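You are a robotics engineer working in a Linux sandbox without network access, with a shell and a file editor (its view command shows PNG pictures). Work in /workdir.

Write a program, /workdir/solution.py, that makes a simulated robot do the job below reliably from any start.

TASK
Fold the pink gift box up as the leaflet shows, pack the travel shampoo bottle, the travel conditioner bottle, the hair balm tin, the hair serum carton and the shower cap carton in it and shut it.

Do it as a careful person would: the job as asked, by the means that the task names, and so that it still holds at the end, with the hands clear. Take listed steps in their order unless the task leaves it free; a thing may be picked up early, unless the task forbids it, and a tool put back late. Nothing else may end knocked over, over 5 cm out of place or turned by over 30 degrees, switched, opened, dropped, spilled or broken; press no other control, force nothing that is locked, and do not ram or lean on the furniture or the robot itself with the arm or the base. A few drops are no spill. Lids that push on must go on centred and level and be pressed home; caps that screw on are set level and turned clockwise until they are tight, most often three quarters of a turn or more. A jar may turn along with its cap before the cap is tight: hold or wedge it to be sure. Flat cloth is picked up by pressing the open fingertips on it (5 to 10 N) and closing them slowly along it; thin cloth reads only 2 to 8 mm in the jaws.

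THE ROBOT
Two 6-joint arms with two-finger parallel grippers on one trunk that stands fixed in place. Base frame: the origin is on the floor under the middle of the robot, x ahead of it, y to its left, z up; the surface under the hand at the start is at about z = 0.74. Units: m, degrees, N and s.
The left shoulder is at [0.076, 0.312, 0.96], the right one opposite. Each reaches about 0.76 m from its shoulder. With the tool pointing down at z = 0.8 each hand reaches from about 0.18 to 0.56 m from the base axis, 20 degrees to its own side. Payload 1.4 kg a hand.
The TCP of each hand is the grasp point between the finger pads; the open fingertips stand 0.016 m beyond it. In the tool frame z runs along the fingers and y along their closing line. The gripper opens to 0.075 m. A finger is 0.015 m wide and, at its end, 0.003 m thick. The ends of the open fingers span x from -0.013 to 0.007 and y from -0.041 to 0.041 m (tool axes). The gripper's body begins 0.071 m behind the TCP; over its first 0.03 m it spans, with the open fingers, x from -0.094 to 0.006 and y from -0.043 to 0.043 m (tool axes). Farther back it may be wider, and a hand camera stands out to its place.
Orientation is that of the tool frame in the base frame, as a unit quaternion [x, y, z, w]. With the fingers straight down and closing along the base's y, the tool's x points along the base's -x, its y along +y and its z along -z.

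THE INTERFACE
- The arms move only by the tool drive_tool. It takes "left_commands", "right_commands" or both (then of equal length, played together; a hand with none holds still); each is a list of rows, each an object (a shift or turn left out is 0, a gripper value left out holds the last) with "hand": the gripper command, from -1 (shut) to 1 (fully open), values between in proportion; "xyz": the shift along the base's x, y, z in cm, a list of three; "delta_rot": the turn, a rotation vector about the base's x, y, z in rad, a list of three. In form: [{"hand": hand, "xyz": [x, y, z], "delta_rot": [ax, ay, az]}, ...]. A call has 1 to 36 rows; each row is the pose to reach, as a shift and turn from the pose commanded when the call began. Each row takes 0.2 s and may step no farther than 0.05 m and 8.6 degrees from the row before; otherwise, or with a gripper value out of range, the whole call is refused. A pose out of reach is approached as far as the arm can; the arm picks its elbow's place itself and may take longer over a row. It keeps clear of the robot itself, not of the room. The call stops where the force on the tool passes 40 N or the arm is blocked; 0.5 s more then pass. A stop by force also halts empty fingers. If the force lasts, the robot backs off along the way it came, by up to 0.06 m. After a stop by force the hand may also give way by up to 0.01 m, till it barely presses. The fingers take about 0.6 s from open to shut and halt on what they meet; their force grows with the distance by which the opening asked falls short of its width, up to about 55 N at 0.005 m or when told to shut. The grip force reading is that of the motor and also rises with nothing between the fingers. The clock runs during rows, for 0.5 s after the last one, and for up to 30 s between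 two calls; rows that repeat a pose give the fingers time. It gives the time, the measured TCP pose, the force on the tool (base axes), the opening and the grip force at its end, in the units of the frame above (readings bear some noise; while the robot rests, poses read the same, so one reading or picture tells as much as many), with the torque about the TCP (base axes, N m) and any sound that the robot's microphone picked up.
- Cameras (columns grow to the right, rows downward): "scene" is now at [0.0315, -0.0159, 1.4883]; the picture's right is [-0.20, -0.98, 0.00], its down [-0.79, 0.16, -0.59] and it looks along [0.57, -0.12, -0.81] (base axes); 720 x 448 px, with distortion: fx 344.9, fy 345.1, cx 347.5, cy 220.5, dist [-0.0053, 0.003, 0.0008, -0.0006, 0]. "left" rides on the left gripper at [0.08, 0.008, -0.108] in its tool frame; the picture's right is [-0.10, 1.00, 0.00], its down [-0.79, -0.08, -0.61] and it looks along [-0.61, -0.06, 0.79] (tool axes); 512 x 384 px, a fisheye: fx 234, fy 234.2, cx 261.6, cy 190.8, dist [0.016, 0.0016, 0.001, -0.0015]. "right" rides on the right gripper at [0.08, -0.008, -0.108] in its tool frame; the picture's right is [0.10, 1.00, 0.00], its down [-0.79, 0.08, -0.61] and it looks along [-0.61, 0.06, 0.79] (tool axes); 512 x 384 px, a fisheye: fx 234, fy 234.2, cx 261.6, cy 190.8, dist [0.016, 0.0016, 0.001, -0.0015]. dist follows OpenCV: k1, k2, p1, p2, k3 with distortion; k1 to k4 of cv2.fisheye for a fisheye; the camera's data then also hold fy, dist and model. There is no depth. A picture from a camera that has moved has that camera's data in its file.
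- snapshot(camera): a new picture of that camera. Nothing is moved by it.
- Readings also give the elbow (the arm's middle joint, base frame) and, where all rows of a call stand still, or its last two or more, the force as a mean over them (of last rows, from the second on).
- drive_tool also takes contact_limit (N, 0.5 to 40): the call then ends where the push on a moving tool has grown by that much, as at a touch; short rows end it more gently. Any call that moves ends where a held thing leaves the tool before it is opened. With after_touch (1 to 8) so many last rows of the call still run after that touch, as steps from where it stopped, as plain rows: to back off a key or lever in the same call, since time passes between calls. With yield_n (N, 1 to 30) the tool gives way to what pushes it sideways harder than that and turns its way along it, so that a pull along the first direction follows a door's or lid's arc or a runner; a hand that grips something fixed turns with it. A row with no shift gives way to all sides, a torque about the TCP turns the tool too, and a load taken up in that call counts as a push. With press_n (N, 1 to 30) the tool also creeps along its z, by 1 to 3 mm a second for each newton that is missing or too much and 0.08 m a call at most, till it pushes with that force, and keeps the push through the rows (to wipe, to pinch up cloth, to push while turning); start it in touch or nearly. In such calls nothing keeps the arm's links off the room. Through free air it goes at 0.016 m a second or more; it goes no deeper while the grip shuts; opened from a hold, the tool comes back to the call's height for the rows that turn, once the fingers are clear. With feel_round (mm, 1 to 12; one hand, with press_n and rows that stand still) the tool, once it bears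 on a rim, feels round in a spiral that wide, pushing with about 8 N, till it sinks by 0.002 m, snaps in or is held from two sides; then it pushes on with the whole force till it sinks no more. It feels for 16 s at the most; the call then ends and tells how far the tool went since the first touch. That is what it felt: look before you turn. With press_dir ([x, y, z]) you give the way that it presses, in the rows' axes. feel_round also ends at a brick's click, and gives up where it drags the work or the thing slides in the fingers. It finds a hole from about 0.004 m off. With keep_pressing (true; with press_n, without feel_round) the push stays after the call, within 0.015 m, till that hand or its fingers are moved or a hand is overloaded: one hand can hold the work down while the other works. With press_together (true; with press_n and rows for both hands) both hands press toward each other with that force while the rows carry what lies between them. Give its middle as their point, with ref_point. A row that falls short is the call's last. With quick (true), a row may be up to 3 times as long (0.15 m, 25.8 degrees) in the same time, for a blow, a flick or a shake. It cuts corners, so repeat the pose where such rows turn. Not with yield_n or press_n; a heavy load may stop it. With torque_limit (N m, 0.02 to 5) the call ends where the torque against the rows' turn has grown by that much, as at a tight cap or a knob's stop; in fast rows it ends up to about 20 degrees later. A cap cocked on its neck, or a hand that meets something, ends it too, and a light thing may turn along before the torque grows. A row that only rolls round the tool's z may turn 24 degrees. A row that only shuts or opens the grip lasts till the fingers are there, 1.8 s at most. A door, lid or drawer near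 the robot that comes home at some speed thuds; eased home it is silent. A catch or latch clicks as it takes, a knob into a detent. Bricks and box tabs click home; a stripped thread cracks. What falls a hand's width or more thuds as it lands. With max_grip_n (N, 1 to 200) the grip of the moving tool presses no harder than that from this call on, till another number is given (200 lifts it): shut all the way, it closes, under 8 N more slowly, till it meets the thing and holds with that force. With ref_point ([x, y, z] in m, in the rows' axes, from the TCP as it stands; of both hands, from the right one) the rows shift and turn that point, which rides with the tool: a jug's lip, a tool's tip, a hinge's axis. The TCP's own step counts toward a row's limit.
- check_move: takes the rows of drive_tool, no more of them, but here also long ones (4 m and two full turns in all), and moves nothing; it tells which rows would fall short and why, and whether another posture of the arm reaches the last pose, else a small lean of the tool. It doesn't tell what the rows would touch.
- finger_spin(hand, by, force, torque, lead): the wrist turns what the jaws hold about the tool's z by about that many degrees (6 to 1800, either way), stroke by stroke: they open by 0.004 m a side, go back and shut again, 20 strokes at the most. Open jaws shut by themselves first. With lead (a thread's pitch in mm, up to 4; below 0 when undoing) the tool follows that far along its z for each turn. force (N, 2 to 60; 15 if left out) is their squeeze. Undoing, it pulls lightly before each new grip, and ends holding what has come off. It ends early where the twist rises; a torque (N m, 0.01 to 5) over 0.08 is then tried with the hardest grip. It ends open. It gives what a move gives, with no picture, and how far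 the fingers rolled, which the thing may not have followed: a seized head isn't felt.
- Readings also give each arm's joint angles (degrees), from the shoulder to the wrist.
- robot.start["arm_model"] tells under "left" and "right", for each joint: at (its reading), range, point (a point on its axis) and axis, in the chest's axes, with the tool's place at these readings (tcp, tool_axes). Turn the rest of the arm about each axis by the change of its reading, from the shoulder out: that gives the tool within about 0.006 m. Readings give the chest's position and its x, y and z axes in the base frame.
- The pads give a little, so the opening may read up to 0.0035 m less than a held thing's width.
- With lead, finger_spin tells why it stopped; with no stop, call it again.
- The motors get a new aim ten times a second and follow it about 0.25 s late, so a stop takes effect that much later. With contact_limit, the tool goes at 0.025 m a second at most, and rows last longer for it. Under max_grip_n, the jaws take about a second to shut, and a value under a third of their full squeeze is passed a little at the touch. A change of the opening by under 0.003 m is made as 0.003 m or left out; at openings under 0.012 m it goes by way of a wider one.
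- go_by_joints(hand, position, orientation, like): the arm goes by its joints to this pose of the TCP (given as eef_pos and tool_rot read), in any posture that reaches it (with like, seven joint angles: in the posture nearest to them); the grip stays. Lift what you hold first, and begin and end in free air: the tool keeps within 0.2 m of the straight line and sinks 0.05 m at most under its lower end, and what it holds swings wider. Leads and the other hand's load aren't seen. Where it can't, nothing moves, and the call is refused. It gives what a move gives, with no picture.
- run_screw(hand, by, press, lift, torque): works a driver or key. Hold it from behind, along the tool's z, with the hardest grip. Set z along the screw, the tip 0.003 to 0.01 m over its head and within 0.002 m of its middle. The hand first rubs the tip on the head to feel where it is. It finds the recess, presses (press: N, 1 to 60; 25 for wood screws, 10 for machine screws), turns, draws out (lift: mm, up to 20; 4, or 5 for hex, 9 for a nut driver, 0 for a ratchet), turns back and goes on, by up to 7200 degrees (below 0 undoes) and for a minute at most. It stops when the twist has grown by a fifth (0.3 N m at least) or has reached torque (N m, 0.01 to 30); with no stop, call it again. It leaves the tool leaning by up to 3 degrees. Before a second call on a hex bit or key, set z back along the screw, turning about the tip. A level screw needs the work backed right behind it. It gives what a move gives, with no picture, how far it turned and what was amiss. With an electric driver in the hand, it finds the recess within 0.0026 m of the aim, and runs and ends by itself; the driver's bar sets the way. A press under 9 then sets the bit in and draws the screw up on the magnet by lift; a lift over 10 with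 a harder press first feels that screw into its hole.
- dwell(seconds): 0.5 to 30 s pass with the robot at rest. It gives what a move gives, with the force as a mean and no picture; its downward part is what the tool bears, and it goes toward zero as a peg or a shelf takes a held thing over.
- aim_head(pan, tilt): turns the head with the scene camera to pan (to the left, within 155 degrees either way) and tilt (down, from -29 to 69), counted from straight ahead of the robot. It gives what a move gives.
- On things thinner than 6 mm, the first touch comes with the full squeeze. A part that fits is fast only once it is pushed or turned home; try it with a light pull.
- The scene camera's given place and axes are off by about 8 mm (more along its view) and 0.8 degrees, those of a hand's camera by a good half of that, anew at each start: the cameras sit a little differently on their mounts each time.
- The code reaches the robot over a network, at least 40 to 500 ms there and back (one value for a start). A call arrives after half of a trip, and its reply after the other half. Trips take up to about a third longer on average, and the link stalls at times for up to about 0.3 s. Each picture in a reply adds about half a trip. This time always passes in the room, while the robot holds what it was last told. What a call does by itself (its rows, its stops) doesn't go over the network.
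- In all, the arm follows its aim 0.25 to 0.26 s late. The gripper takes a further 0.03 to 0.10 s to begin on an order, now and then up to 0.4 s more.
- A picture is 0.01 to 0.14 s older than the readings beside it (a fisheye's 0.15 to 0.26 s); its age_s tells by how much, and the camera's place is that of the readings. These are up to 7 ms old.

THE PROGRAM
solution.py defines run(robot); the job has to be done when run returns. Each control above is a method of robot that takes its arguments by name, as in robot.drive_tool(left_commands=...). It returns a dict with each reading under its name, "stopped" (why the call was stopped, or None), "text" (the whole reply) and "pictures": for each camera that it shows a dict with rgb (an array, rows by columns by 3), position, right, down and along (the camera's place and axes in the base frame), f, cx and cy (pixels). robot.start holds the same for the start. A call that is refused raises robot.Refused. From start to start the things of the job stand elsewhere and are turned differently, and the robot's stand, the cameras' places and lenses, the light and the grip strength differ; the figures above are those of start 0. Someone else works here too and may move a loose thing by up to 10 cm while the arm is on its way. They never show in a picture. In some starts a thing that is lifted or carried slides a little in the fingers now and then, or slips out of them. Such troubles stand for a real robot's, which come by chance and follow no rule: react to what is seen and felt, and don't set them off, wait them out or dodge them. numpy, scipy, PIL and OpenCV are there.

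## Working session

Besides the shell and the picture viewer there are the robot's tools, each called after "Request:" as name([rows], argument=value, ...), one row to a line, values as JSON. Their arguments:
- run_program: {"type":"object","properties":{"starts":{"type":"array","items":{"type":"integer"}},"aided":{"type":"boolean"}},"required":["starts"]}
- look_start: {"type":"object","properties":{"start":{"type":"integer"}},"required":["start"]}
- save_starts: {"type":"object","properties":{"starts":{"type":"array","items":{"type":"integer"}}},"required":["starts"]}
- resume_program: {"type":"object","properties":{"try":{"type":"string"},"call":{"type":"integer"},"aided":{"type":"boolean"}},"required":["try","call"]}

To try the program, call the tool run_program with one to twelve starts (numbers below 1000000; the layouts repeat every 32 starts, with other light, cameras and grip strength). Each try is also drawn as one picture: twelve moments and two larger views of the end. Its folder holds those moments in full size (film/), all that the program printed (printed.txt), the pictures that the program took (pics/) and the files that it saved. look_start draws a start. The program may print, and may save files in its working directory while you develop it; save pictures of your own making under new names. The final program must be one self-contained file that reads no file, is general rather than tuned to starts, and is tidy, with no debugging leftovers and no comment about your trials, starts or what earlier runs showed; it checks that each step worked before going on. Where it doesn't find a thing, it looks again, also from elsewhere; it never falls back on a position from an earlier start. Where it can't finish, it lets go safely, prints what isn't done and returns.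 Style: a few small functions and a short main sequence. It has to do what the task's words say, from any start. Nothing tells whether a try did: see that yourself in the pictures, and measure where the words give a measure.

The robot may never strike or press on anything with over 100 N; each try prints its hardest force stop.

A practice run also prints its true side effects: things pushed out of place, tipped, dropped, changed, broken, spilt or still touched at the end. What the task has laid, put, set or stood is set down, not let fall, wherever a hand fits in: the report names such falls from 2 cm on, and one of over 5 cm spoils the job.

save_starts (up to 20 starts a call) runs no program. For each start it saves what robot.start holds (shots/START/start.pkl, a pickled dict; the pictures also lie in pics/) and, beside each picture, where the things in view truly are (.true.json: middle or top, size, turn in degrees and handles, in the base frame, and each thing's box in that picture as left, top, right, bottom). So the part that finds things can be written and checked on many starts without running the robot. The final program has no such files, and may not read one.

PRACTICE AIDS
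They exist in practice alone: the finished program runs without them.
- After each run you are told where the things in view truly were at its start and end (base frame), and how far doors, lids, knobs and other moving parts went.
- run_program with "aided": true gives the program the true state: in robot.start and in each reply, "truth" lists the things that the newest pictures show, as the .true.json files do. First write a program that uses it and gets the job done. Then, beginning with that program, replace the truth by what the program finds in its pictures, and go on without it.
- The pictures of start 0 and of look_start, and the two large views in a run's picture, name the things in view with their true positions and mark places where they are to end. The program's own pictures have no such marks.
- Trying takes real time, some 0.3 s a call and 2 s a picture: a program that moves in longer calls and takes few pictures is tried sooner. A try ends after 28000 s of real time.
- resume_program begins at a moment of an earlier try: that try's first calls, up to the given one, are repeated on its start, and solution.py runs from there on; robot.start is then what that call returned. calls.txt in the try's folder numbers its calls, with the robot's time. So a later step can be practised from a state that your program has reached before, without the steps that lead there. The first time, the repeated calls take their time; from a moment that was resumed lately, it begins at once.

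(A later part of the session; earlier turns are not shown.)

```bash
cd /workdir; cat src/a_model.py src/c_rig.py
```

```text
"""Fold the pink gift box, pack the five toiletries in it and shut it.

Lengths are in m, angles in degrees, forces in N. The box's frame has its origin on the table under the
middle of the box's floor, +y toward the front wall and +x toward the side that is far from the robot.
"""
import itertools
import re
from collections import namedtuple
from functools import partial

import cv2
import numpy as np
from scipy.ndimage import gaussian_filter1d, map_coordinates
from scipy.optimize import least_squares
from scipy.spatial.transform import Rotation

TABLE = .74


class Stuck(Exception):
    """A step could not be done."""


# ---------------------------------------------------------------- geometry

def V(*values):
    return np.array(values, float)


X, Y, Z = np.eye(3)
NONE = np.zeros(3)
norm = np.linalg.norm


def sin(a):
    return np.sin(np.radians(a))


def cos(a):
    return np.cos(np.radians(a))


def heading(d):
    return np.degrees(np.arctan2(d[1], d[0]))


def wrap(a, period=360):
    return (a + period / 2) % period - period / 2


def turn(rotvec):
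    return cv2.Rodrigues(np.radians(rotvec))[0]


def Rx(a):
    return turn(X * a)


def Ry(a):
    return turn(Y * a)


def Rz(a):
    return turn(Z * a)


def rotvec(R):
    return Rotation.from_matrix(R).as_rotvec(degrees=True)


def down(azimuth, lean_x=0, lean_y=0):
    """Tool axes: fingers down, the camera's side toward the azimuth, the top leaning toward +x and +y."""
    return Rx(-lean_y) @ Ry(lean_x) @ Rz(azimuth) @ Rx(180)


# ---------------------------------------------------------------- the arms

SIDE = {'left': 1, 'right': -1}
OTHER = {'left': 'right', 'right': 'left'}
LIMITS = V((-148, 173), (-88, 118), (14, 175), (-88, 88), (2, 178), (-118, 118))
STIFFNESS = V(80, 80, 80, 10, 10, 10)           # of the joints, N m / rad
TIP = V(0, 0, .016)                             # the fingertips' middle, from the TCP
REACH = V(.044, 0, .1822)                       # the same point, from the last joint
OPEN = .075


def foot(side):
    return V(.06, .3 * side, .96)


def forward(side, q):
    """Fingertip, tool axes, and a point and the axis of each joint of an ideal arm."""
    H = Rz(-side * q[0])
    shoulder = foot(side) + .02 * H[:, 0]
    elbow = shoulder + .264 * H @ Ry(q[1])[:, 2]
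    wrist = elbow + .2523 * H @ Ry(q[1] + q[2] - 13.76)[:, 2]
    C = H @ Ry(q[1] + q[2] + q[3])
    hand = wrist + .074 * C[:, 2]
    R = C @ Rx(-side * (q[4] - 90)) @ Rz(-side * q[5])
    axes = V(-side * Z, H[:, 1], H[:, 1], H[:, 1], -side * C[:, 0], -side * R[:, 2])
    return hand + R @ REACH, R, V(foot(side), shoulder, elbow, wrist, hand, hand), axes


def inverse(side, tip, R):
    """Joint angles of an ideal arm; out of reach, the elbow is straight."""
    d = tip - R @ REACH - foot(side)
    M = Rz(-heading(d)) @ R
    pitch = heading((M[2, 2], M[0, 2])) % 360
    out, up = norm(d[:2]) - .02 - .074 * sin(pitch), d[2] - .074 * cos(pitch)
    bend = np.degrees(np.arccos(np.clip((out ** 2 + up ** 2 - .13335) / .13321, -1, 1)))
    lift = heading((up, out)) - heading((.264 + .2523 * cos(bend), .2523 * sin(bend)))
    return V(-side * heading(d), lift, bend + 13.76, pitch - lift - bend - 13.76,
             90 + side * np.degrees(np.arcsin(np.clip(M[1, 2], -1, 1))), -side * heading((M[1, 1], M[1, 0])))


def slack(side, q, errors):
    """How far the joints stand from their readings: fixed offsets, and sag under the arm's weight."""
    _, R, points, axes = forward(side, q)
    masses = V(points[2], points[3], points[4] + .08 * R[:, 2])
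    weights = V((17, 21, 10), (0, 21, 10), (0, 0, 10), (0, 0, 7))
    load = [np.cross(w @ (masses - p), -Z) @ a for w, p, a in zip(weights, points[1:5], axes[1:5])]
    return errors[:6] + np.r_[0, errors[12:16] * (load - V(9, 4.7, 0, 0)), 0]


def true_pose(side, q, errors):
    """Fingertip and tool axes at these readings, given the joints' slack and the arm's skewed mounting."""
    tip, R = forward(side, q + slack(side, q, errors))[:2]
    Q = turn(errors[6:9])
    return foot(side) + Q @ (tip - foot(side)) + errors[9:12] / 1000, Q @ R


def joints_for(side, tip, R, errors, wrench=np.zeros(6)):
    """The joint angles to ask for so that the soft arm rests at this pose while it exerts the wrench."""
    Q = turn(errors[6:9]).T
    q = inverse(side, foot(side) + Q @ (tip - foot(side) - errors[9:12] / 1000), Q @ R)
    points, axes = forward(side, q)[2:]
    torque = ((np.cross(tip - points, wrench[:3]) + wrench[3:]) * axes).sum(1)
    return q - slack(side, q - errors[:6], errors) + np.degrees(torque / STIFFNESS)


# ---------------------------------------------------------------- the things

HALF = .0014                                    # half the card's thickness
SIDE_X, SIDE_HIGH, EAR_Y = .0915, .0495, .0833  # creases of the blank
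FRONT_Y, BACK_Y, WING_X = .0867, -.0866, .0873
WALL, LID, FLAP = .049, .1629, .0395            # lengths of panels
NAME = {-1: 'near', 1: 'far'}


def rectangle(x0, x1, y0, y1):
    return [(x0, y0), (x1, y0), (x1, y1), (x0, y1)]


def rim(corners, step=.006):
    """Points round a polygon."""
    corners = V(*corners)
    return np.concatenate([np.linspace(a, b, int(norm(b - a) / step) + 1, endpoint=False)
                           for a, b in zip(corners, np.roll(corners, -1, 0))])


def blank():
    """Each panel of the flat blank: its parent, a point of its crease, the way it extends, and its rim."""
    panels = {
        'floor': (None, NONE, Y, rectangle(-SIDE_X, SIDE_X, BACK_Y, FRONT_Y)),
        'front': ('floor', FRONT_Y * Y, Y, rectangle(-SIDE_X, SIDE_X, FRONT_Y, .1357)),
        'top': ('front', .1357 * Y, Y, rectangle(-.088, .088, .1357, .1425)),
        'inner': ('top', .1425 * Y, Y, [(-.087, .1425), (.087, .1425), (.087, .189), (.07, .191), (.035, .191),
                                        (.03, .189), (-.03, .189), (-.035, .191), (-.07, .191), (-.087, .189)]),
        'back': ('floor', BACK_Y * Y, -Y, rectangle(-SIDE_X, SIDE_X, -.1356, BACK_Y)),
        'lid': ('back', -.1356 * Y, -Y, rectangle(-WING_X, WING_X, -.2985, -.1356)),
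        'flap': ('lid', -.2985 * Y, -Y, [(.081, -.2985), (.07, -.338), (-.07, -.338), (-.081, -.2985)])}
    for s, n in NAME.items():
        for name, parent, at, way, corners in (
                ('side', 'floor', s * SIDE_X * X, s * X, rectangle(SIDE_X, .141, -EAR_Y, EAR_Y)),
                ('front ear', n + ' side', EAR_Y * Y, Y,
                 [(.0945, EAR_Y), (.139, EAR_Y), (.139, .125), (.13, .142), (.0945, .142)]),
                ('back ear', n + ' side', -EAR_Y * Y, -Y,
                 [(.0945, -EAR_Y), (.139, -EAR_Y), (.139, -.121), (.128, -.138), (.0945, -.138)]),
                ('wing', 'lid', s * WING_X * X, s * X,
                 [(WING_X, -.141), (.105, -.15), (.119, -.166), (.128, -.186), (.128, -.274), (WING_X, -.287)])):
            panels[f'{n} {name}'] = parent, at, way, [(s * x, y) for x, y in corners]
    return {name: (*p[:3], rim([(x, y, 0) for x, y in p[3]])) for name, p in panels.items()}


PANELS = blank()


def box_shape(pose, folds):
    """The box as slabs, each a rim and half its thickness; pose is x, y and yaw on the table."""
    frames = {None: (Rz(pose[2]), V(*pose[:2], TABLE + HALF))}
    for name, (parent, at, way, _) in PANELS.items():
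        R, p = frames[parent]
        Q = turn(V(way[1], -way[0], 0) * folds.get(name, 0))
        frames[name] = R @ Q, p + R @ (at - Q @ at)
    return [(PANELS[n][3] @ frames[n][0].T + frames[n][1], HALF * frames[n][0][:, 2]) for n in PANELS]


def centred(length, width):
    return rectangle(-length / 2, length / 2, -width / 2, width / 2)


Item = namedtuple('Item', 'colour paint length width body labels place')
BOTTLE = (.09, .036, rectangle(-.045, .028, -.018, .018),
          [rectangle(-.036, .02, -.012, .012), rectangle(.03, .045, -.012, .012)])
TOP = TABLE + .02                               # of the items
ITEMS = {   # paint: colour in percent of the table's; place: where it goes in the box, lying along x
    'travel shampoo bottle': Item('purple', (70, 55, 105), *BOTTLE, (.028, -.047)),
    'travel conditioner bottle': Item('orange', (115, 88, 58), *BOTTLE, (.028, 0)),
    'hair serum carton': Item('green', (45, 70, 55), .078, .026, centred(.078, .026), [centred(.068, .019)],
                              (.035, .044)),
    'shower cap carton': Item('blue', (60, 80, 115), .06, .042, centred(.06, .042), [centred(.05, .036)],
                              (-.044, .036)),
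    'hair balm tin': Item('white', (98, 104, 116), .051, .051,
                          [(.0255 * cos(a), .0255 * sin(a)) for a in range(0, 360, 10)], [centred(.038, .032)],
                          (-.049, -.034))}


def finger_shape():
    """The open fingers as their camera sees them, in tool axes from the fingertips."""
    high = np.arange(0, .041, .002)
    thick = np.interp(high, (0, .01, .02, .03, .04), (.0031, .005, .0066, .0091, .0137))
    outer = np.c_[.006 + 0 * high, OPEN / 2 + thick, -high]
    inner = np.c_[-.0063 - .867 * high, OPEN / 2 + .0377 * high, -high]
    return [(np.r_[outer[::-1], [(.006, OPEN / 2 + .001, .0003)], inner] * (1, s, 1), NONE) for s in (1, -1)]


# ---------------------------------------------------------------- moving

Waypoint = namedtuple('Waypoint', 'tip axes grip force torque')
WORLD = V(0, 0, 0)                              # a frame on the table, like the box's: x, y and yaw
PLATFORM = V(.19, 0, .89)                       # the upper front edge of what the arms stand on
PARK = {hand: V(.26, .5 * side, .21) for hand, side in SIDE.items()}


def at(tip=None, axes=None, grip=None, force=NONE, torque=NONE):
    """A waypoint: fingertip, tool axes, opening, and what the hand exerts there. None keeps the last."""
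    return Waypoint(tip, axes, grip, V(*force), V(*torque))


def shifted(waypoint, by, **changes):
    return waypoint._replace(tip=waypoint.tip + by, **changes)


def placed(frame):
    return V(*frame[:2], TABLE), Rz(frame[2])


class Arm:
    """One arm: its calibration, the pose that it aims at, and the pose that it was told for that."""

    def __init__(self, hand):
        self.side, self.errors, self.sightings = SIDE[hand], np.zeros(22), []
        self.aim, self.told, self.upset = None, None, True

    def command(self, tip, R, wrench):
        q = joints_for(self.side, tip, R, self.errors, wrench)
        return forward(self.side, np.clip(q, LIMITS[:, 0] + (1, 1, 6, 1, 1, 1), LIMITS[:, 1] - 1))[:2]

    def reaches(self, tip, R):
        """Whether the joints have some room at this pose, and the camera is clear of the robot's platform."""
        q = joints_for(self.side, tip, R, self.errors)
        clear = norm(np.maximum(tip + R @ (.09, 0, -.135) - PLATFORM, 0)[::2]) > .045
        return clear and np.all((q > LIMITS[:, 0] + (8, 8, 24, 6, 8, 8)) & (q < LIMITS[:, 1] - 6))

    def between(self, a, b, t):
        """The aim at the share t of the way from a to b; wide turns go the way the joints do."""
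        swing = rotvec(b[1] @ a[1].T)
        qa, qb = [joints_for(self.side, *end[:2], self.errors) for end in (a, b)]
        R = turn(t * swing) @ a[1] if abs(qb - qa).max() < 70 else true_pose(
            self.side, qa + t * (qb - qa), self.errors)[1]
        return a[0] + t * (b[0] - a[0]), R, a[2] + t * (b[2] - a[2])

    def camera(self, q, errors=None):
        """The hand camera's place and axes at these joint readings; without any, on the tool."""
        errors = self.errors if errors is None else errors
        tip, R = (NONE, np.eye(3)) if q is None else true_pose(self.side, q, errors)
        axes = Rz(self.side * 5.6) @ Ry(-37.7) @ Rz(90)
        return tip + R @ (V(.0798, .0079 * self.side, -.1238) + errors[16:19] / 1000), R @ turn(errors[19:]) @ axes


class Rig:
    """The robot, with what is known of its arms, its scene camera and the box."""

    def __init__(self, robot):
        self.robot, self.reply, self.clicks = robot, dict(robot.start), 0
        self.arms = {hand: Arm(hand) for hand in SIDE}
        self.box, self.folds, self.scene, self.held, self.packed = WORLD, {}, None, None, set()
        self.stopped = False
        self.stay()

    def call(self, control, **arguments):
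        reply = getattr(self.robot, control)(**arguments)
        self.reply.update(reply)
        self.clicks += sum(line.count('click') for line in reply['text'].split('\n') if 'heard' in line)
        return reply

    def reading(self, hand):
        R = Rotation.from_quat(self.reply[hand + '_tool_rot']).as_matrix()
        return self.reply[hand + '_eef_pos'] + R @ TIP, R

    def stay(self):
        """Take the poses at which the hands stand for their aims."""
        for hand, arm in self.arms.items():
            arm.told, arm.upset = self.reading(hand), True
            arm.aim = (*true_pose(arm.side, inverse(arm.side, *arm.told), arm.errors), np.zeros(6))

    def pose(self, hand, frame=None):
        """Where the fingertips are, and the tool's axes, in a frame (the box's if none is given)."""
        origin, Q = placed(self.box if frame is None else frame)
        tip, R = true_pose(SIDE[hand], inverse(SIDE[hand], *self.reading(hand)), self.arms[hand].errors)
        return Q.T @ (tip - origin), Q.T @ R

    def lag(self, hand):
        """How far the fingertips are from their aim, in the box's axes."""
        origin, Q = placed(self.box)
        return self.pose(hand)[0] - Q.T @ (self.arms[hand].aim[0] - origin)

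    def opening(self, hand):
        return self.reply[hand + '_opening']

    def move(self, frame=None, step=.04, swing=8, hold=0, max_grip_n=None, **paths):
        """Take one or both hands through their waypoints. False if they were stopped on the way."""
        origin, Q = placed(self.box if frame is None else frame)
        for hand in paths:
            if self.arms[hand].upset:
                self.settle(hand)
        legs, aims = [], {hand: self.arms[hand].aim for hand in paths}
        for i in range(max(map(len, paths.values()))):
            points = {hand: path[min(i, len(path) - 1)] for hand, path in paths.items()}
            aims = {hand: (aims[hand][0] if w.tip is None else origin + Q @ w.tip,
                           aims[hand][1] if w.axes is None else Q @ w.axes,
                           np.r_[Q @ w.force, Q @ w.torque]) for hand, w in points.items()}
            legs.append((aims, {hand: w.grip for hand, w in points.items()}))
        for _ in range(4):
            rows = [(i, row, grips) for i, (aims, grips) in enumerate(legs) for row in self.rows(aims, step, swing)]
            stopped = self.play(rows + rows[-1:] * hold, {'max_grip_n': max_grip_n} if max_grip_n else {})
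            self.stopped = stopped is not None
            if not self.stopped:
                return True
            held = {hand: self.arms[hand].aim for hand in SIDE if self.arms[hand].aim[2].any()}
            self.stay()
            if max_grip_n or 'left the tool' not in (self.reply['stopped'] or ''):
                break
            legs = [({**held, **aims}, grips) for aims, grips in legs[stopped:]]
        return False

    def rows(self, aims, step, swing):
        """The poses to tell the arms on the way to new aims, in steps that they accept."""
        arms = {hand: self.arms[hand] for hand in aims}
        count = max(max(norm(aims[h][0] - arm.aim[0]) / step, norm(rotvec(aims[h][1] @ arm.aim[1].T)) / swing,
                        norm(arm.command(*aims[h])[0] - arm.command(*arm.aim)[0]) / step / 2)
                    for h, arm in arms.items())
        count = max(1, int(np.ceil(count - 1e-6)))
        way = {h: [arm.command(*arm.between(arm.aim, aims[h], t)) for t in np.linspace(0, 1, count + 1)[1:]]
               for h, arm in arms.items()}
        for hand, arm in arms.items():
            arm.aim = aims[hand]
        return [dict(zip(way, poses)) for poses in zip(*way.values())]

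    def play(self, rows, options):
        """Send the rows. Gives the number of the leg in which a call was stopped, else None."""
        sent = [(0, {hand: self.arms[hand].told for hand in rows[0][1]}, {})]
        for leg, poses, grips in rows:
            last = sent[-1][1]
            turns = {h: rotvec(R @ last[h][1].T) for h, (_, R) in poses.items()}
            parts = 1 + int(max(max(norm(poses[h][0] - last[h][0]) / .046, norm(turns[h]) / 8.4) for h in poses))
            sent += [(leg, {h: (last[h][0] + t * (poses[h][0] - last[h][0]), turn(t * turns[h]) @ last[h][1])
                            for h in poses}, grips) for t in np.linspace(0, 1, parts + 1)[1:]]
        for batch in (sent[i:i + 36] for i in range(1, len(sent), 36)):
            commands = {hand + '_commands': [self.row(hand, *poses[hand], grips.get(hand)) for _, poses, grips in batch]
                        for hand in batch[0][1]}
            reply = self.call('drive_tool', **commands, **options)
            if reply['stopped'] or 'short' in reply['text']:
                row = re.search(r'row (\d+)', reply['stopped'] or '')
                return batch[min(int(row[1]), len(batch)) - 1 if row else -1][0]
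            for hand, pose in batch[-1][1].items():
                self.arms[hand].told = pose
        return None

    def row(self, hand, tip, R, grip):
        tip0, R0 = self.arms[hand].told
        row = {'xyz': list(100 * (tip - tip0 - (R - R0) @ TIP)), 'delta_rot': list(np.radians(rotvec(R @ R0.T)))}
        return row if grip is None else {**row, 'hand': float(np.clip(2 * grip / OPEN - 1, -1, 1))}

    def set_grip(self, hand, opening, force=None):
        """Open or shut a hand in place."""
        wrench = placed(self.box)[1].T @ self.arms[hand].aim[2].reshape(2, 3).T
        self.move(**{hand: [at(None, None, opening, *wrench.T)]}, hold=1, max_grip_n=force)

    def settle(self, hand):
        """Tell a hand its pose outright, which clears any offset that a stop has left."""
        arm = self.arms[hand]
        tip, R = arm.command(*arm.aim)
        try:
            self.call('go_by_joints', hand=hand, position=list(tip - R @ TIP),
                      orientation=list(Rotation.from_matrix(R).as_quat()))
            arm.told, arm.upset = (tip, R), False
        except self.robot.Refused:
            pass

    def leaning(self, hand, tip, axes):
        """These tool axes, leant toward the arm's foot as little as lets it reach the tip (table frame)."""
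        inward = foot(SIDE[hand]) - tip
        leans = sorted(range(-20, 61, 4), key=abs)
        tilts = [turn(np.cross(Z, inward) / norm(inward[:2]) * lean) @ axes for lean in leans]
        return next((R for R in tilts if self.arms[hand].reaches(tip + TABLE * Z, R)), axes)

    def travel(self, hand, to, frame=None, clear=.1, hold=0):
        """Go to a waypoint, at least this high on the way."""
        origin, Q = placed(self.box if frame is None else frame)
        here, R = self.pose(hand, WORLD)
        tip, axes = origin - TABLE * Z + Q @ to.tip, Q @ to.axes
        way = [at(V(*p[:2], clear), self.leaning(hand, V(*p[:2], clear), M), grip)
               for p, M, grip in ((here, R, None), (tip, axes, to.grip)) if p[2] < clear - .02]
        return self.move(WORLD, hold=hold, **{hand: way + [at(tip, axes, to.grip)]})

    def withdraw(self, hand, by=.06 * Z, grip=None):
        """Stop pushing and move off from wherever the fingertips have got to."""
        here, R = self.pose(hand)
        self.move(step=.02, **{hand: [at(here, R, grip), at(here + by / 5), at(here + by)]})

    def park(self, hand, clear=.1):
        """Take a hand out of the way and out of the scene camera's view of the table."""
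        if norm(self.pose(hand, WORLD)[0] - PARK[hand]) > .04:
            axes = self.leaning(hand, PARK[hand], down(180 + 30 * SIDE[hand]))
            self.travel(hand, at(PARK[hand], axes, OPEN), WORLD, clear)

    def readings_of(self, hand, picture):
        """The joint readings at which a hand's picture was taken."""
        (place, axes), (offset, mount) = camera_pose(picture), self.arms[hand].camera(None, np.zeros(22))
        R = Rotation.from_matrix(axes @ mount.T).as_matrix()
        return inverse(SIDE[hand], place - R @ offset, R)

    def view(self, camera='scene'):
        picture = self.call('snapshot', camera=camera)['pictures'][camera]
        if camera == 'scene':
            return View(picture, self.scene)
        return View(picture, self.arms[camera].camera(self.readings_of(camera, picture)))


# ---------------------------------------------------------------- calibrating the arms on the flat blank

LIKELY = np.r_[np.zeros(14), .8, 1, np.zeros(6)]
DOUBT = np.r_[[2.2] * 6, 1, 1, .1, [10] * 3, .2, .3, .5, 1, [4] * 3, [.5] * 3]


def weight(fit, lever, play):
    """Whitening for a camera pose: the fit's own doubt, plus play (m, degrees) at a lever's end."""
    G = np.block([[np.eye(3), np.cross(np.eye(3), lever).T * np.radians(1)], [np.zeros((3, 3)), np.eye(3)]])
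    doubt = 4 * np.linalg.inv(fit.information + np.diag(np.repeat((100, .01), 3)))
    return np.linalg.inv(np.linalg.cholesky(doubt + G @ np.diag(np.repeat(play, 3) ** 2) @ G.T))


def solve_errors(arm):
    """The arm's errors that agree best with all that its camera has seen."""
    def misfit(x):
        parts = [x]
        for q, place, axes, W in arm.sightings:
            p, R = arm.camera(q, LIKELY + x * DOUBT)
            r = W @ np.r_[p - place, rotvec(R @ axes.T)]
            parts.append(r / (1 + r @ r / 30) ** .4)
        return np.concatenate(parts)

    arm.errors = LIKELY + DOUBT * least_squares(misfit, (arm.errors - LIKELY) / DOUBT, max_nfev=8).x


def sight(rig, hand, play):
    """Learn from one picture of the blank, and at first of the fingers too. True if the blank was made out."""
    arm, view = rig.arms[hand], rig.view(hand)
    q = rig.readings_of(hand, view.lens)
    fit = refit_camera(view, box_cues(view), box_shape(rig.box, {}), (.02, 3), (40, 25, 12, 6, 3, 3))
    if fit.count > 60:
        arm.sightings.append((q, view.place, view.axes, weight(fit, view.place - rig.arms[hand].aim[0], play)))
    if len(arm.sightings) < 7:
        view.place, view.axes = arm.camera(None)
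        cues = -view.light, view.kind['dark'], view.kind['bright']
        fingers = refit_camera(view, cues, finger_shape(), (.008, .25), (20, 12, 6, 3, 3))
        if fingers.count > 50:
            arm.sightings.append((None, view.place, view.axes, weight(fingers, view.place, (.0005, 1))))
    solve_errors(arm)
    arm.aim = (*true_pose(arm.side, inverse(arm.side, *arm.told), arm.errors), np.zeros(6))
    return fit.count > 60


def survey(rig):
    """Find the flat blank with both hands out of the way, and correct the scene camera's pose by it."""
    for _ in range(3):
        for hand in SIDE:
            rig.park(hand)
        view = rig.view()
        pose = find_blank(view)
        if pose is not None:
            refit_camera(view, box_cues(view), box_shape(pose, {}), (.008, .8), (4, 3, 2))
            rig.box, rig.scene = pose, (view.place, view.axes)
            return view
    raise Stuck('the flat box is not in view')


def calibrate(rig, hand, poses, play):
    """Look at the blank from several poses; again if it was moved meanwhile or seldom made out."""
    arm = rig.arms[hand]
    for _ in range(3):
        before, box, seen = list(arm.sightings), rig.box, 0
        for tip, axes in poses(rig, hand):
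            rig.travel(hand, at(tip, rig.leaning(hand, tip, axes), OPEN), WORLD, clear=.05, hold=1)
            seen += sight(rig, hand, play)
        survey(rig)
        if seen >= 3 and norm((rig.box - box) * (1, 1, .004)) < .005:
            return
        arm.sightings = before
    raise Stuck(f'the {hand} arm could not be calibrated')


def recentre(rig):
    """A shift that both arms share is mostly the scene camera's own: take it out of everything."""
    shift = .6 * np.mean([arm.errors[9:12] for arm in rig.arms.values()], 0) * (1, 1, 0) / 1000
    rig.box, rig.scene = rig.box - shift, (rig.scene[0] - shift, rig.scene[1])
    for arm in rig.arms.values():
        arm.errors[9:12] -= 1000 * shift
        arm.aim = (arm.aim[0] - shift, *arm.aim[1:])
        arm.sightings = [(q, place - shift * (q is not None), *rest) for q, place, *rest in arm.sightings]


def round_about(rig, hand):
    """High poses that look at the blank wherever it lies."""
    middle = rig.box[:2] + Rz(rig.box[2])[:2, :2] @ (0, -.07)
    if hand == 'left':
        spots = [(.3, .02, .16, 20), (.42, -.02, .12, -20), (.52, .04, .14, 0), (.48, .2, .16, 15), (.3, .22, .17, -10)]
    else:
        spots = [(*(np.minimum(middle, (.48, 1)) + d[:2]), *d[2:]) for d in (
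            (-.12, -.03, .16, 0), (-.06, .12, .12, 10), (.02, .05, .14, 40), (-.04, -.12, .12, -10))]
    for x, y, z, aside in spots:
        home = heading(foot(SIDE[hand])[:2] - (x, y))
        away = (x, y) - middle
        azimuth = home + np.clip(wrap(heading(away) + aside - home), -85, 85)
        yield V(max(x, .3), y, z), down(azimuth, *(away * 35))


def as_at_work(rig, hand):
    """Poses over the blank like those in which a hand will work on it."""
    origin, Q = placed(rig.box)
    for x, y, z, *posture in {
        'left': [(-.03, .06, .09, 180, -12, 0), (-.09, .07, .08, 235, 8, 18), (.05, .08, .1, 225, -27, 22),
                 (0, .16, .07, 180, 0, 22), (0, .08, .13, 140, -15, 10), (-.02, .17, .09, 100, 0, 15),
                 (-.11, .06, .07, 90, 0, 5)],
        'right': [(0, -.2, .08, 180, 0, 35), (-.02, -.3, .07, 180, 0, -35), (-.09, -.08, .08, 270, 0, -20),
                  (.08, -.12, .08, 270, 0, 0), (.08, -.02, .15, 290, -10, -25), (.03, -.08, .17, 180, -15, -35),
                  (-.08, -.11, .07, 125, 5, 0), (.06, -.05, .1, 90, 0, -20), (.1, -.05, .07, 90, 5, 0)]}[hand]:
        yield origin - TABLE * Z + Q @ (x, y, z), Q @ down(*posture)
```

```bash
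cd /workdir; cat src/e_hold.py src/f_fold.py
```

```text
# ---------------------------------------------------------------- finding, holding and moving the box

FLAT_PLACE = V(.393, -.115, -4)                 # where both hands reach all round the blank
LID_PLACE = V(.475, -.01, -28)                  # where the right hand can roll both wings
PACKING_PLACE = V(.4, -.04, -6)

Grip = namedtuple('Grip', 'hand tip axes thickness press')
GRIPS = {'far side': Grip('right', V(SIDE_X, -.055, .004), down(90, 0, -15), .003, 18),
         'near side': Grip('right', V(-SIDE_X, -.06, .004), down(270, 0, -20), .003, 18),
         'front': Grip('left', V(-.035, .0833, .02), down(180, -12), .009, 12)}


def near(pose, other, within=.012):
    return norm(pose[:2] - other[:2]) < within and abs(pose[2] - other[2]) < 300 * within


def locate(rig, *names):
    """Measure where the box stands and how far the named panels are folded. True if it had not moved much."""
    before = rig.box
    rig.box, angles = measure_box(rig.view(), rig.box, rig.folds, names)
    rig.folds.update(angles)
    return near(rig.box, before, .02)


def slide_blank(rig):
    """Slide the flat blank under the fingertips toward where it is folded."""
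    spots = {'left': V(-.02, .13, 2 * HALF), 'right': V(0, -.2, 2 * HALF)}
    start, goal = rig.box, FLAT_PLACE
    origin, Q = placed(start)
    if distance(origin + Q @ spots['left']) > .6:
        nearest = min(points[:, 0].min() for points, _ in box_shape(start, {}))
        spots, goal = {'right': V(-.03, -.05, 2 * HALF)}, V(max(goal[0], start[0] + .23 - nearest), goal[1], start[2])
    frames = [placed(start + t * (goal - start)) for t in np.linspace(0, 1.15, 5)]
    paths = {}
    for hand, spot in spots.items():
        tips = [origin + Q @ spot - TABLE * Z for origin, Q in frames]
        pull = 4.4 * (tips[-1] - tips[0]) / (norm(tips[-1] - tips[0]) + .002) - 8 * Z
        axes = [rig.leaning(hand, tip + .04 * Z, down(180 - 70 * SIDE[hand], 0, 12 * SIDE[hand])) for tip in tips]
        paths[hand] = [at(tip, R, 0, pull) for tip, R in zip(tips, axes)]
        rig.travel(hand, shifted(paths[hand][0], .03 * Z, force=NONE), WORLD, clear=.06)
    if locate(rig):
        rig.move(WORLD, step=.01, **{hand: [shifted(way[0], .006 * Z, force=NONE), way[0]._replace(force=-8 * Z), *way]
                                     for hand, way in paths.items()})
        rig.move(WORLD, step=.005, **{hand: [shifted(way[-1], (way[-1].tip - rig.pose(hand, WORLD)[0]) * (1, 1, 0))]
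                                      for hand, way in paths.items()})
        ends = {hand: rig.pose(hand, WORLD)[0] for hand in paths}
        rig.move(WORLD, step=.015, **{hand: [at(end, force=-4 * Z), at(end + .03 * Z)] for hand, end in ends.items()})
        rig.box = goal
        locate(rig)


def lay_out(rig, within=.012):
    for tries in range(6):
        if near(rig.box, FLAT_PLACE, within + .001 * tries):
            return True
        slide_blank(rig)
    return False


def holding(rig, force=NONE, pitch=0, up=0):
    """The waypoint of the hand that holds the box, with the box pitched about the crease that it rests on."""
    origin, Q = placed(rig.box)
    _, tip, axes = rig.held
    pivot = Y * (BACK_Y if pitch > 0 else FRONT_Y + HALF)
    return at(pivot + Rx(pitch) @ (Q.T @ (tip - origin) + up * Z - pivot), Rx(pitch) @ Q.T @ axes, None, force)


def release(rig):
    """Let go of the box, if it is held."""
    if rig.held:
        hand, loose = GRIPS[rig.held[0]].hand, holding(rig)
        rig.move(**{hand: [loose]})
        rig.set_grip(hand, .035)
        rig.move(**{hand: [shifted(loose, .075 * Z)]})
        rig.held = None


def pinches(rig, wall):
    return abs(rig.opening(GRIPS[wall].hand) - GRIPS[wall].thickness) < .6 * GRIPS[wall].thickness + .0005


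def take(rig, wall, place):
    """Hold the box down by a wall, at this place."""
    hand, tip, axes, _, press = GRIPS[wall]
    for _ in range(5):
        if rig.held and rig.held[0] == wall and pinches(rig, wall):
            if near(rig.box, place):
                return
            carry(rig, place)
            continue
        release(rig)
        rig.travel(hand, at(tip + .07 * Z, axes, .045), clear=.08)
        if locate(rig):
            rig.move(step=.03, **{hand: [at(tip + up * Z, axes) for up in (.07, .008, .002)] + [at(tip, force=-3 * Z)]})
            rig.set_grip(hand, 0)
            rig.move(**{hand: [at(force=-press * Z)]})
            rig.held = (wall, *rig.arms[hand].aim[:2])
            locate(rig)
    raise Stuck(f'the box could not be taken by its {wall}')


def carry(rig, place):
    wall, lifted, level = rig.held[0], holding(rig, up=.004), holding(rig)
    hand = GRIPS[wall].hand
    rig.move(**{hand: [level, lifted]})
    rig.box = place
    rig.move(step=.025, swing=5, **{hand: [lifted, level, level._replace(force=-GRIPS[wall].press * Z)]})
    rig.held = (wall, *rig.arms[hand].aim[:2])
    locate(rig)


def jaw(axes, way):
    """The line along which the fingers close, pointing this way."""
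    return axes[:, 1] * np.sign(axes[:, 1] @ way)


def touching(point, lever, axes, grip, force):
    """The waypoint at which a spot of a finger, this far from the fingertips' middle, pushes at a point."""
    return at(point - lever, axes, grip, force, np.cross(lever, force))


def strayed(rig, hand, limit=.025):
    """Whether a pushing hand was stopped or has run away from its aim, as it does when it slips off."""
    return rig.stopped or norm(rig.lag(hand)) > limit


def stand_back(rig):
    """Let go of everything, take the hands up and apart, and look at the box."""
    release(rig)
    low = {hand: rig.pose(hand, WORLD) for hand in SIDE if rig.pose(hand, WORLD)[0][2] < .15}
    for up, apart in ((0, 0), (.05, 0), (.06, .06)) if low else ():
        rig.move(WORLD, step=.02, **{hand: [at(tip + (0, apart * SIDE[hand], up), R)] for hand, (tip, R) in low.items()})
    for hand in SIDE:
        rig.park(hand)
    locate(rig)


# ---------------------------------------------------------------- folding
# The card springs back by over a third, so a crease that has to stay is bent far past its angle.

EDGE = SIDE_X + SIDE_HIGH
SIDE_PUSH = {1: (-.05, .376), -1: (.04, -.3)}   # y of the push on each side, and its slant toward the holder


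def outer_pad(s, lean, x, z, push=0, lift=0, press=0, grip=OPEN, up=0):
    """The outer pad at a side's edge. It pushes inward and lifts, while the inner fingertip presses down."""
    (y, slant), axes = SIDE_PUSH[s], down(90, s * lean)
    across = jaw(axes, s * X) * grip / 2
    w = touching(V(s * x, y, z), across - up * axes[:, 2], axes, grip, V(-s * push, push * slant, lift))
    return w._replace(force=w.force - press * Z, torque=w.torque + np.cross(across, press * Z))


def raise_side(rig, hand, s, held, up):
    """Stand up a side whose edge lies against the pad, and bend it over. True if it was bent far enough."""
    def at_edge(angle, lean, push, press=0, grip=OPEN):
        high = SIDE_HIGH * sin(angle) - .001 - .003 * (angle > 40)
        return outer_pad(s, lean, SIDE_X + SIDE_HIGH * cos(angle), high, push, 0, press, grip, up)

    def on_face(angle, push):
        x, z = SIDE_X + radius * cos(angle) + HALF * sin(angle), HALF + radius * sin(angle) - HALF * cos(angle)
        return outer_pad(s, 0, x, z, push * sin(angle), push * cos(angle), grip=.05)

    def reached():
        tip, axes = rig.pose(hand)
        x, _, z = (tip + jaw(axes, s * X) * rig.opening(hand) / 2) * (s, 1, 1) - (SIDE_X, 0, HALF)
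        return heading((x, z)), np.hypot(x, z)

    other, more = OTHER[hand], 0
    rig.move(swing=4, **{other: [held(8)], hand: [at_edge(25, -3, 8, 2), at_edge(38, -12, 9, 3)]})
    for angle, lean, push in ((52, -12, 8.5), (66, -8, 8), (80, -3, 7), (95, 0, 6)):
        if strayed(rig, hand, .035):
            return False
        waypoint = at_edge(angle, lean, push + more, grip=OPEN - (angle - 52) / 1800)
        rig.move(step=.008, **{other: [held(push + more)], hand: [waypoint]})
        behind = s * rig.lag(hand)[0]
        if angle > 60 and behind > .011:
            rig.move(step=.012, **{other: [held(5), held(2), held(0)],
                                   hand: [at_edge(35, -10, 6), at_edge(22, -3, 2), outer_pad(s, 0, EDGE + .01, .015)]})
            return False
        more = np.clip(more + 120 * behind, -2, 4)
    push, radius = 6 + more, np.clip(reached()[1] - .004, .024, .035)
    for angle in (110, 128, 149, 149, 149):
        if strayed(rig, hand, .03):
            return False
        rig.move(step=.008, hold=8 * (angle == 149), **{other: [held(push * sin(angle))], hand: [on_face(angle, push)]})
        short = angle - reached()[0]
        push = np.clip(push + (1.7 + .09 * short if angle < 149 else .3 * short), 3, 14)
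    away = [outer_pad(s, 0, SIDE_X + .018, high, grip=.05) for high in (.04, .075)]
    rig.move(step=.015, **{other: [held(2), held(0)],
                           hand: [on_face(130, .5 * push), on_face(110, .2 * push), on_face(90, 0), *away]})
    return short < 15


def lever_blank(rig, held):
    """Lift the far edge while the near side is held down. That bends the near crease, and the far edge stays up."""
    def pad(x, z, *forces, lean=5):
        return outer_pad(1, lean, x, z, *forces, grip=.06)

    def arc(angle, lift):
        span = EDGE + SIDE_X
        return pad(span * cos(angle) - SIDE_X, span * sin(angle), 8 * cos(angle) + sin(angle),
                   cos(angle) - 8 * sin(angle) + lift, lean=5 - angle / 2.7)

    for _ in range(4):
        rig.move(step=.03, right=[pad(EDGE + .008, high) for high in (.04, .008, .003)] + [pad(EDGE + .008, 0, 0, -3)])
        rig.move(step=.006, left=[held(0), held(8)], right=[pad(EDGE, 0, 3, -3), pad(EDGE, 0, 8, -3)])
        rig.move(hold=5, left=[held(5.6)], right=[arc(angle, 2.5) for angle in np.linspace(7.5, 45, 6)])
        if not strayed(rig, 'right'):
            rig.move(left=[held(8)], right=[arc(angle, 0) for angle in np.linspace(37, 12, 4)])
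            if not strayed(rig, 'right'):
                rig.move(step=.015, left=[held(0)], right=[pad(.136, .048, lean=2)])
                rig.folds['near side'] = 7
                return
        x, _, z = rig.pose('right')[0]
        rig.move(left=[held(0)], right=[pad(x + .06, z + .02, lean=-5), pad(EDGE + .015, .06)])


def side_stands(rig, s):
    rig.folds[f'{NAME[s]} side'] = 82
    locate(rig, f'{NAME[s]} side')
    return rig.folds[f'{NAME[s]} side'] > 60


def fold_far_side(rig):
    def held(push):
        return at(spot, force=(push / 2, -push * SIDE_PUSH[1][1] / 2, -23))

    spot = V(-.125, .05, .003)
    if not near(rig.box, FLAT_PLACE, .025):
        lay_out(rig)
    rig.travel('left', at(spot + .04 * Z, down(90, 0, 5), 0), clear=.07)
    rig.travel('right', outer_pad(1, 5, EDGE + .012, .05, grip=.06), clear=.07)
    if not locate(rig):
        return False
    rig.move(step=.03, left=[at(spot + .04 * Z), at(spot + .008 * Z), at()]
             + [at(spot, force=-press * Z) for press in (3, 8, 13, 18, 22)])
    if 'near side' not in rig.folds:
        lever_blank(rig, held)
    rig.move(step=.015, right=[outer_pad(1, lean, EDGE + .012, z) for lean, z in ((4, .045), (12, .02), (12, .002))])
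    rig.move(step=.006, left=[held(0), held(7)], right=[outer_pad(1, 12, EDGE - .002, .003, push) for push in (3, 7)])
    raised = raise_side(rig, 'right', 1, held, .016)
    if raised:
        rig.move(step=.01, left=[at(spot), at(spot + .03 * Z)])
    return raised and side_stands(rig, 1)


def fold_near_side(rig):
    def held(push):
        return holding(rig, (-push / 2, -push * SIDE_PUSH[-1][1] / 2, -20))

    take(rig, 'far side', FLAT_PLACE)
    rig.folds['far side'] = 89
    rig.travel('left', outer_pad(-1, 2, EDGE + .01, .04), clear=.05)
    rig.move(step=.03, left=[outer_pad(-1, 2, EDGE + .01, high) for high in (.02, .01, .003)]
             + [outer_pad(-1, 2, EDGE + .01, 0, 0, -3)])
    rig.move(step=.006, right=[held(0), held(8)], left=[outer_pad(-1, 2, EDGE - .002, .001, push, -2) for push in (3, 8)])
    return raise_side(rig, 'left', -1, held, .013) and side_stands(rig, -1)


def sweep_ear(rig, hand, s, end, axes):
    """Sweep an ear round with the shut fingers. True if it was bent far enough."""
    corners = V(*[(x, y * half, -high) for high, half, xs in ((0, .003, (.006, -.006)), (.02, .0066, (.006, -.0236)))
                  for x in xs for y in (1, -1)]) @ axes.T

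    def outward(angle):
        return V(s * cos(angle), end * sin(angle), 0)

    def on_ear(angle, push=0, gap=0, up=0):
        along, out = outward(angle + 90), outward(angle)
        contact = corners[np.argsort(corners @ out)[:3]].mean(0)
        return at(V(s * (SIDE_X + .002), end * EAR_Y, .024 + up) + along * (.04 - contact @ along)
                  + out * (HALF + gap - (corners @ out).min()), axes, 0, -push * out)

    name, more = f"{NAME[s]} {'front' if end > 0 else 'back'} ear", 0
    rig.travel(hand, on_ear(0, gap=.02, up=.05), clear=.08)
    rig.move(**{hand: [on_ear(0, gap=.02)]})
    rig.move(step=.02, **{hand: [on_ear(angle, .8 + angle / 120) for angle in (0, 25, 50, 75, 100, 120, 135)]})
    for _ in range(3):
        rig.move(hold=6, **{hand: [on_ear(152, 2.1 + more)]})
        short = rig.lag(hand) @ outward(152)
        more = np.clip(more + 120 * short, -1.5, 3)
    rig.move(step=.02, **{hand: [on_ear(135, 1), on_ear(115), on_ear(95), on_ear(75), on_ear(70, gap=.005, up=.05)]})
    rig.folds[name] = 90
    locate(rig, name)
    return abs(short) < .008 and rig.folds[name] > 60


def fold_far_front_ear(rig):
    take(rig, 'far side', FLAT_PLACE)
    rig.move(left=[at(V(-.06, .14, .09), down(90)), at(V(-.02, .14, .09), down(225, -27, 22))])
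    return sweep_ear(rig, 'left', 1, 1, down(225, -27, 22))


def fold_near_front_ear(rig):
    take(rig, 'near side', FLAT_PLACE)
    rig.folds.update({'far side': 82, 'near side': 89})
    return sweep_ear(rig, 'left', -1, 1, down(235, 8, 18))


def on_inner_wall(front, roll, radius, lean, grip, force, up=0):
    """The leading finger on the inner wall's outer face, with the front wall and the roll at these angles."""
    def way(angle):
        return V(0, cos(angle), sin(angle))

    point = (V(0, FRONT_Y, HALF) + WALL * way(front) + .0068 * way(front + roll / 2) + radius * way(front + roll)
             - HALF * way(front + roll + 90))
    axes = down(180, 0, lean)
    lever = -jaw(axes, Y) * (grip / 2 + (.003 + .19 * up) * (up > 0)) - up * axes[:, 2]
    return touching(point, lever, axes, grip, V(0, *force))


def lift_front_wall(rig):
    """Tip the box to get a finger under the inner wall's edge, and stand the front wall up."""
    def at_edge(front, roll, force):
        return on_inner_wall(front, roll, .0465, 22, 0, force, .017)

    rig.move(step=.025, right=[holding(rig), holding(rig, pitch=7, up=.003)],
             left=[at(V(0, .15, .09), down(180, 0, 22), 0), at(V(0, .21, .06)), at(V(0, .21, .012))])
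    rig.move(step=.008, left=[at_edge(13, 4, (-2, 0)), at_edge(13, 4, (-3, 0))])
    rig.move(left=[at_edge(13, 6, (-3, 1))], right=[holding(rig), holding(rig, (0, 2, -18))])
    rig.move(step=.012, left=[at_edge(30, 20, (-3, 1)), at_edge(50, 30, (-3, 0))])
    for stage in ((70, 36, .034, 22, 0, (-3, -1)), (88, 45, .034, 22, .04, (-2.5, -3)),
                  (90, 72, .034, 22, .06, (-1.5, -5))):
        rig.move(step=.01, left=[on_inner_wall(*stage)])


def fold_front_wall(rig):
    """Roll the front wall over the ears, pinch it, and press till the inner wall's two tabs click home."""
    take(rig, 'near side', FLAT_PLACE)
    if rig.folds.get('front', 0) < 20:
        lift_front_wall(rig)
    else:
        rig.travel('left', at(V(0, .135, .052), down(180, 0, 35), OPEN))
        rig.move(step=.01, left=[at(V(0, .07, .054), force=-2 * Y)])
    for stage in ((90, 100, .034, 22, .06, (-1, -6)), (90, 130, .036, 18, .044, (-1, -7)),
                  (90, 150, .038, 8, .034, (-2, -8)), (90, 155, .04, 0, .028, (-3, -8))):
        rig.move(step=.01, left=[on_inner_wall(*stage)])
    rig.clicks = 0
    rig.move(hold=3, left=[at(V(0, EAR_Y, .018), grip=0, force=-3 * Y)])
    if pinches(rig, 'front'):
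        rig.move(hold=6, left=[at(force=(0, -2, -press)) for press in (8, 15, 22)])
    rig.move(left=[at(V(0, EAR_Y, .02))])
    rig.set_grip('left', .03)
    rig.move(left=[at(V(0, EAR_Y, .07))])
    rig.folds.update(front=90, top=90, inner=90)
    if rig.clicks < 2:
        press_front_wall(rig)
    if rig.clicks < 2:
        rig.folds.update(front=50, top=50, inner=50)
        return False
    rig.folds.update({name: 90 for name in PANELS if 'side' in name or 'front' in name})
    return True


def press_front_wall(rig):
    top = V(0, .081, .052)
    rig.move(step=.02, left=[at(top + .02 * Z, down(120, 0, -2), 0), at(top + .006 * Z), at(top, force=-3 * Z)])
    rig.move(left=[at(top, force=-16 * Z)])
    rig.move(left=[at(top), at(top + .04 * Z, down(180), .04)])


def fold_back_ear(rig, s):
    if rig.held and rig.held[0] != 'front':
        release(rig)
        rig.move(right=[at(V(-.09, -.12, .1), down(200, 0, -10))])
    take(rig, 'front', FLAT_PLACE)
    return sweep_ear(rig, 'right', s, -1, down(125, 5, 0) if s < 0 else down(110, 5, -14))


def on_lid(back, lid, along):
    """A point of the lid's outer face with the back wall and the lid at these angles, the ways in and along."""
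    def way(angle):
        return V(0, -cos(angle), sin(angle))

    inward, ahead = way(back + lid + 90), way(back + lid)
    return V(0, BACK_Y, HALF) + WALL * way(back) + along * ahead - HALF * inward, inward, ahead


def behind_lid(back, lid, lean, push=0, thrust=0, up=0, along=.167, gap=0):
    """The shut fingers behind the lid. They push across it, and thrust along it toward its crease."""
    point, inward, ahead = on_lid(back, lid, along)
    axes = down(180, -110 * max(point[2] - .03, 0), lean)
    lever = jaw(axes, Y) * (.003 + .22 * up) - up * axes[:, 2]
    return touching(point - .02 * X - gap * inward, lever, axes, 0, push * inward - thrust * ahead)


def raise_back_wall(rig):
    """Tip the box to get a finger under the flap's edge, and stand the back wall and the lid up."""
    def at_edge(back, lid, *forces):
        return behind_lid(back, lid, -35, *forces, up=.035, along=LID + FLAP)

    take(rig, 'front', FLAT_PLACE)
    rig.move(left=[holding(rig), holding(rig, pitch=-12, up=.002)],
             right=[at(V(0, -.2, .12), down(180, 0, -30), 0), at(V(-.02, -.36, .1), down(180, 0, -35)),
                    at(V(-.02, -.36, .012))])
    rig.move(step=.012, right=[at_edge(7, 4, 0, 1.5), at_edge(7, 4, 0, 2.5)])
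    rig.move(left=[holding(rig), holding(rig, (0, -1, -12))], right=[at_edge(7, 4, .5, 2.5)])
    rig.move(step=.025, right=[at_edge(25, 15, .7, 2), at_edge(42, 28, .8, 1.5), behind_lid(55, 40, -30, 1, .5),
                               behind_lid(64, 48, -25, 1)], hold=5)
    rig.move(step=.025, hold=15, right=[behind_lid(60, 35, -25, 1, along=.1), behind_lid(70, 25, -20, 1, along=.05),
                                        behind_lid(80, 15, -15, 2, along=.01), behind_lid(92, 10, -12, 5, along=-.01)])
    rig.move(right=[behind_lid(80, 15, -20, along=.01), behind_lid(55, 20, -40, along=.03, gap=.01),
                    behind_lid(45, 20, -40, along=.05, gap=.03), behind_lid(45, 20, -40, along=.22, gap=.03),
                    at(V(0, -.28, .24), down(180, -18, -35))])
    rig.folds.update(back=39, lid=13)
    locate(rig, 'back', 'lid')
    return rig.folds['back'] + rig.folds['lid'] > 35


def roll_wing(rig, s):
    """Pinch a wing of the standing lid from above and roll it over."""
    def on_wing(angle, grip, along=.124, bend=0, back=45, lid=17):
        point, inward, ahead = on_lid(back, lid, along)
        out = s * X * cos(angle) + inward * sin(angle)
        return at(point + HALF * inward + s * WING_X * X + .033 * out,
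                  down(180 + angle if s > 0 else -angle, 0, back + lid - 90), grip, torque=s * bend * ahead)

    take(rig, 'front', LID_PLACE)
    rig.move(right=[at(on_wing(0, 0, .24).tip * (0, 1, 1), down(250 - 50 * s, -5, -28), OPEN), on_wing(0, OPEN, .23)])
    locate(rig, 'back', 'lid')
    rig.move(right=[on_wing(0, OPEN, along, back=rig.folds['back'] + 3, lid=rig.folds['lid'] + 2) for along in (.2, .124)])
    rig.move(right=[on_wing(0, 0), at(), at()])
    pinched = rig.opening('right') > .001
    rig.move(hold=3, right=[on_wing(angle, 0, bend=.06 + angle / 700) for angle in np.linspace(21, 126, 6)])
    rig.move(right=[on_wing(96, 0, bend=.1), on_wing(68, 0)])
    rig.set_grip('right', .04)
    rig.move(right=[on_wing(68, .04, .22)])
    rig.folds[f'{NAME[s]} wing'] = 65 * pinched
    return pinched


def on_tab(crease, inward, azimuth, angle, lean=None, grip=0, push=0, press=0, bend=0, up=0):
    """The outer fingertip on the outer face of a tab of the lid, which lies flat; the tab is bent by the angle."""
    axis, lean = np.cross(Z, inward), angle - 90 if lean is None else lean
    into = inward * sin(angle) + Z * cos(angle)
    point = V(*crease, HALF + up) + .029 * (Z * sin(angle) - inward * cos(angle)) - HALF * into
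    lever = (Z * sin(lean) - inward * cos(lean)) * max(grip, 2 * HALF) / 2
    w = touching(point, lever, turn(axis * lean) @ down(azimuth), grip, push * into - press * Z)
    return w._replace(torque=w.torque + bend * axis)


def fold_flap(rig):
    """Pinch the flap, lay the lid flat by it and lean it over. It keeps a spring that later holds the box shut."""
    def on_flap(back, lid, flap, grip, radius=.029, bend=0):
        point, inward, _ = on_lid(back, lid, LID)
        angle = back + lid + flap
        return at(point + HALF * inward + V(-.035, -radius * cos(angle), radius * sin(angle)),
                  down(180, 0, angle - 90), grip, torque=-bend * X)

    tab = partial(on_tab, (-.035, BACK_Y - WALL - LID), Y, 180)
    take(rig, 'front', LID_PLACE)
    rig.move(right=[at(on_flap(39, 13, 0, 0, .09).tip, down(240, 0, -35), OPEN), on_flap(39, 13, 0, OPEN, .08)])
    locate(rig, 'back', 'lid')
    rest = rig.folds['back'], rig.folds['lid'], 0
    rig.move(right=[on_flap(*rest, OPEN, .08), on_flap(*rest, OPEN)])
    rig.set_grip('right', 0)
    if rig.opening('right') < .001:
        rig.move(right=[on_flap(*rest, OPEN), on_flap(*rest, OPEN, .09)])
        return False
    rig.move(step=.025, right=[on_flap(30, 8, 30, 0, bend=.1), on_flap(18, 3, 65, 0, bend=.15), on_flap(6, 0, 100, 0, bend=.2)])
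    rig.folds.update(back=0, lid=4, flap=66)
    rig.move(step=.02, hold=2, right=[tab(angle, press=5, bend=.25) for angle in (115, 127)])
    rig.move(right=[tab(100, press=3, bend=.1), tab(84, press=1)])
    rig.set_grip('right', .04)
    rig.move(right=[tab(78, -4, up=.06)._replace(grip=.04)])
    locate(rig, 'back', 'lid')
    return True


def crease_wing(rig, s):
    """Press a wing flat onto the lid, so that it springs back no farther than square."""
    tab = partial(on_tab, (s * WING_X, -.22), -s * X, 270)
    take(rig, 'front', LID_PLACE)
    over, around = [tab(72, 3 * s - 8, up=up)._replace(grip=.05) for up in (.07, .002)]
    rig.travel('right', over, clear=.08)
    rig.move(step=.03, right=[around, tab(76, 3 * s - 8, up=.002), at(), at(), tab(90, press=4, bend=.1)])
    if rig.opening('right') < .001:
        rig.withdraw('right', grip=.05)
        return False
    rig.move(step=.02, right=[tab(angle, press=5, bend=.25) for angle in (115, 128, 140)])
    rig.move(step=.01, swing=5, hold=8, right=[tab(142, 48, .008, 6, 3), tab(146, 40, .016, 8, 4), tab(155, 28, .024, 9, 5),
                                               tab(168, 12, .026, 10, 6), tab(178, 0, .026, 12, 12)])
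    flat = rig.lag('right')[2] < .006 and not strayed(rig, 'right')
    rig.move(step=.012, right=[tab(160, 10, .03, 5, 2), tab(135, 10, .04, 3), tab(110, 5, .04, 1), tab(95, 0, .04),
                               tab(90, 0, .04, up=.06)])
    rig.folds[f'{NAME[s]} wing'] = 94
    return flat
```

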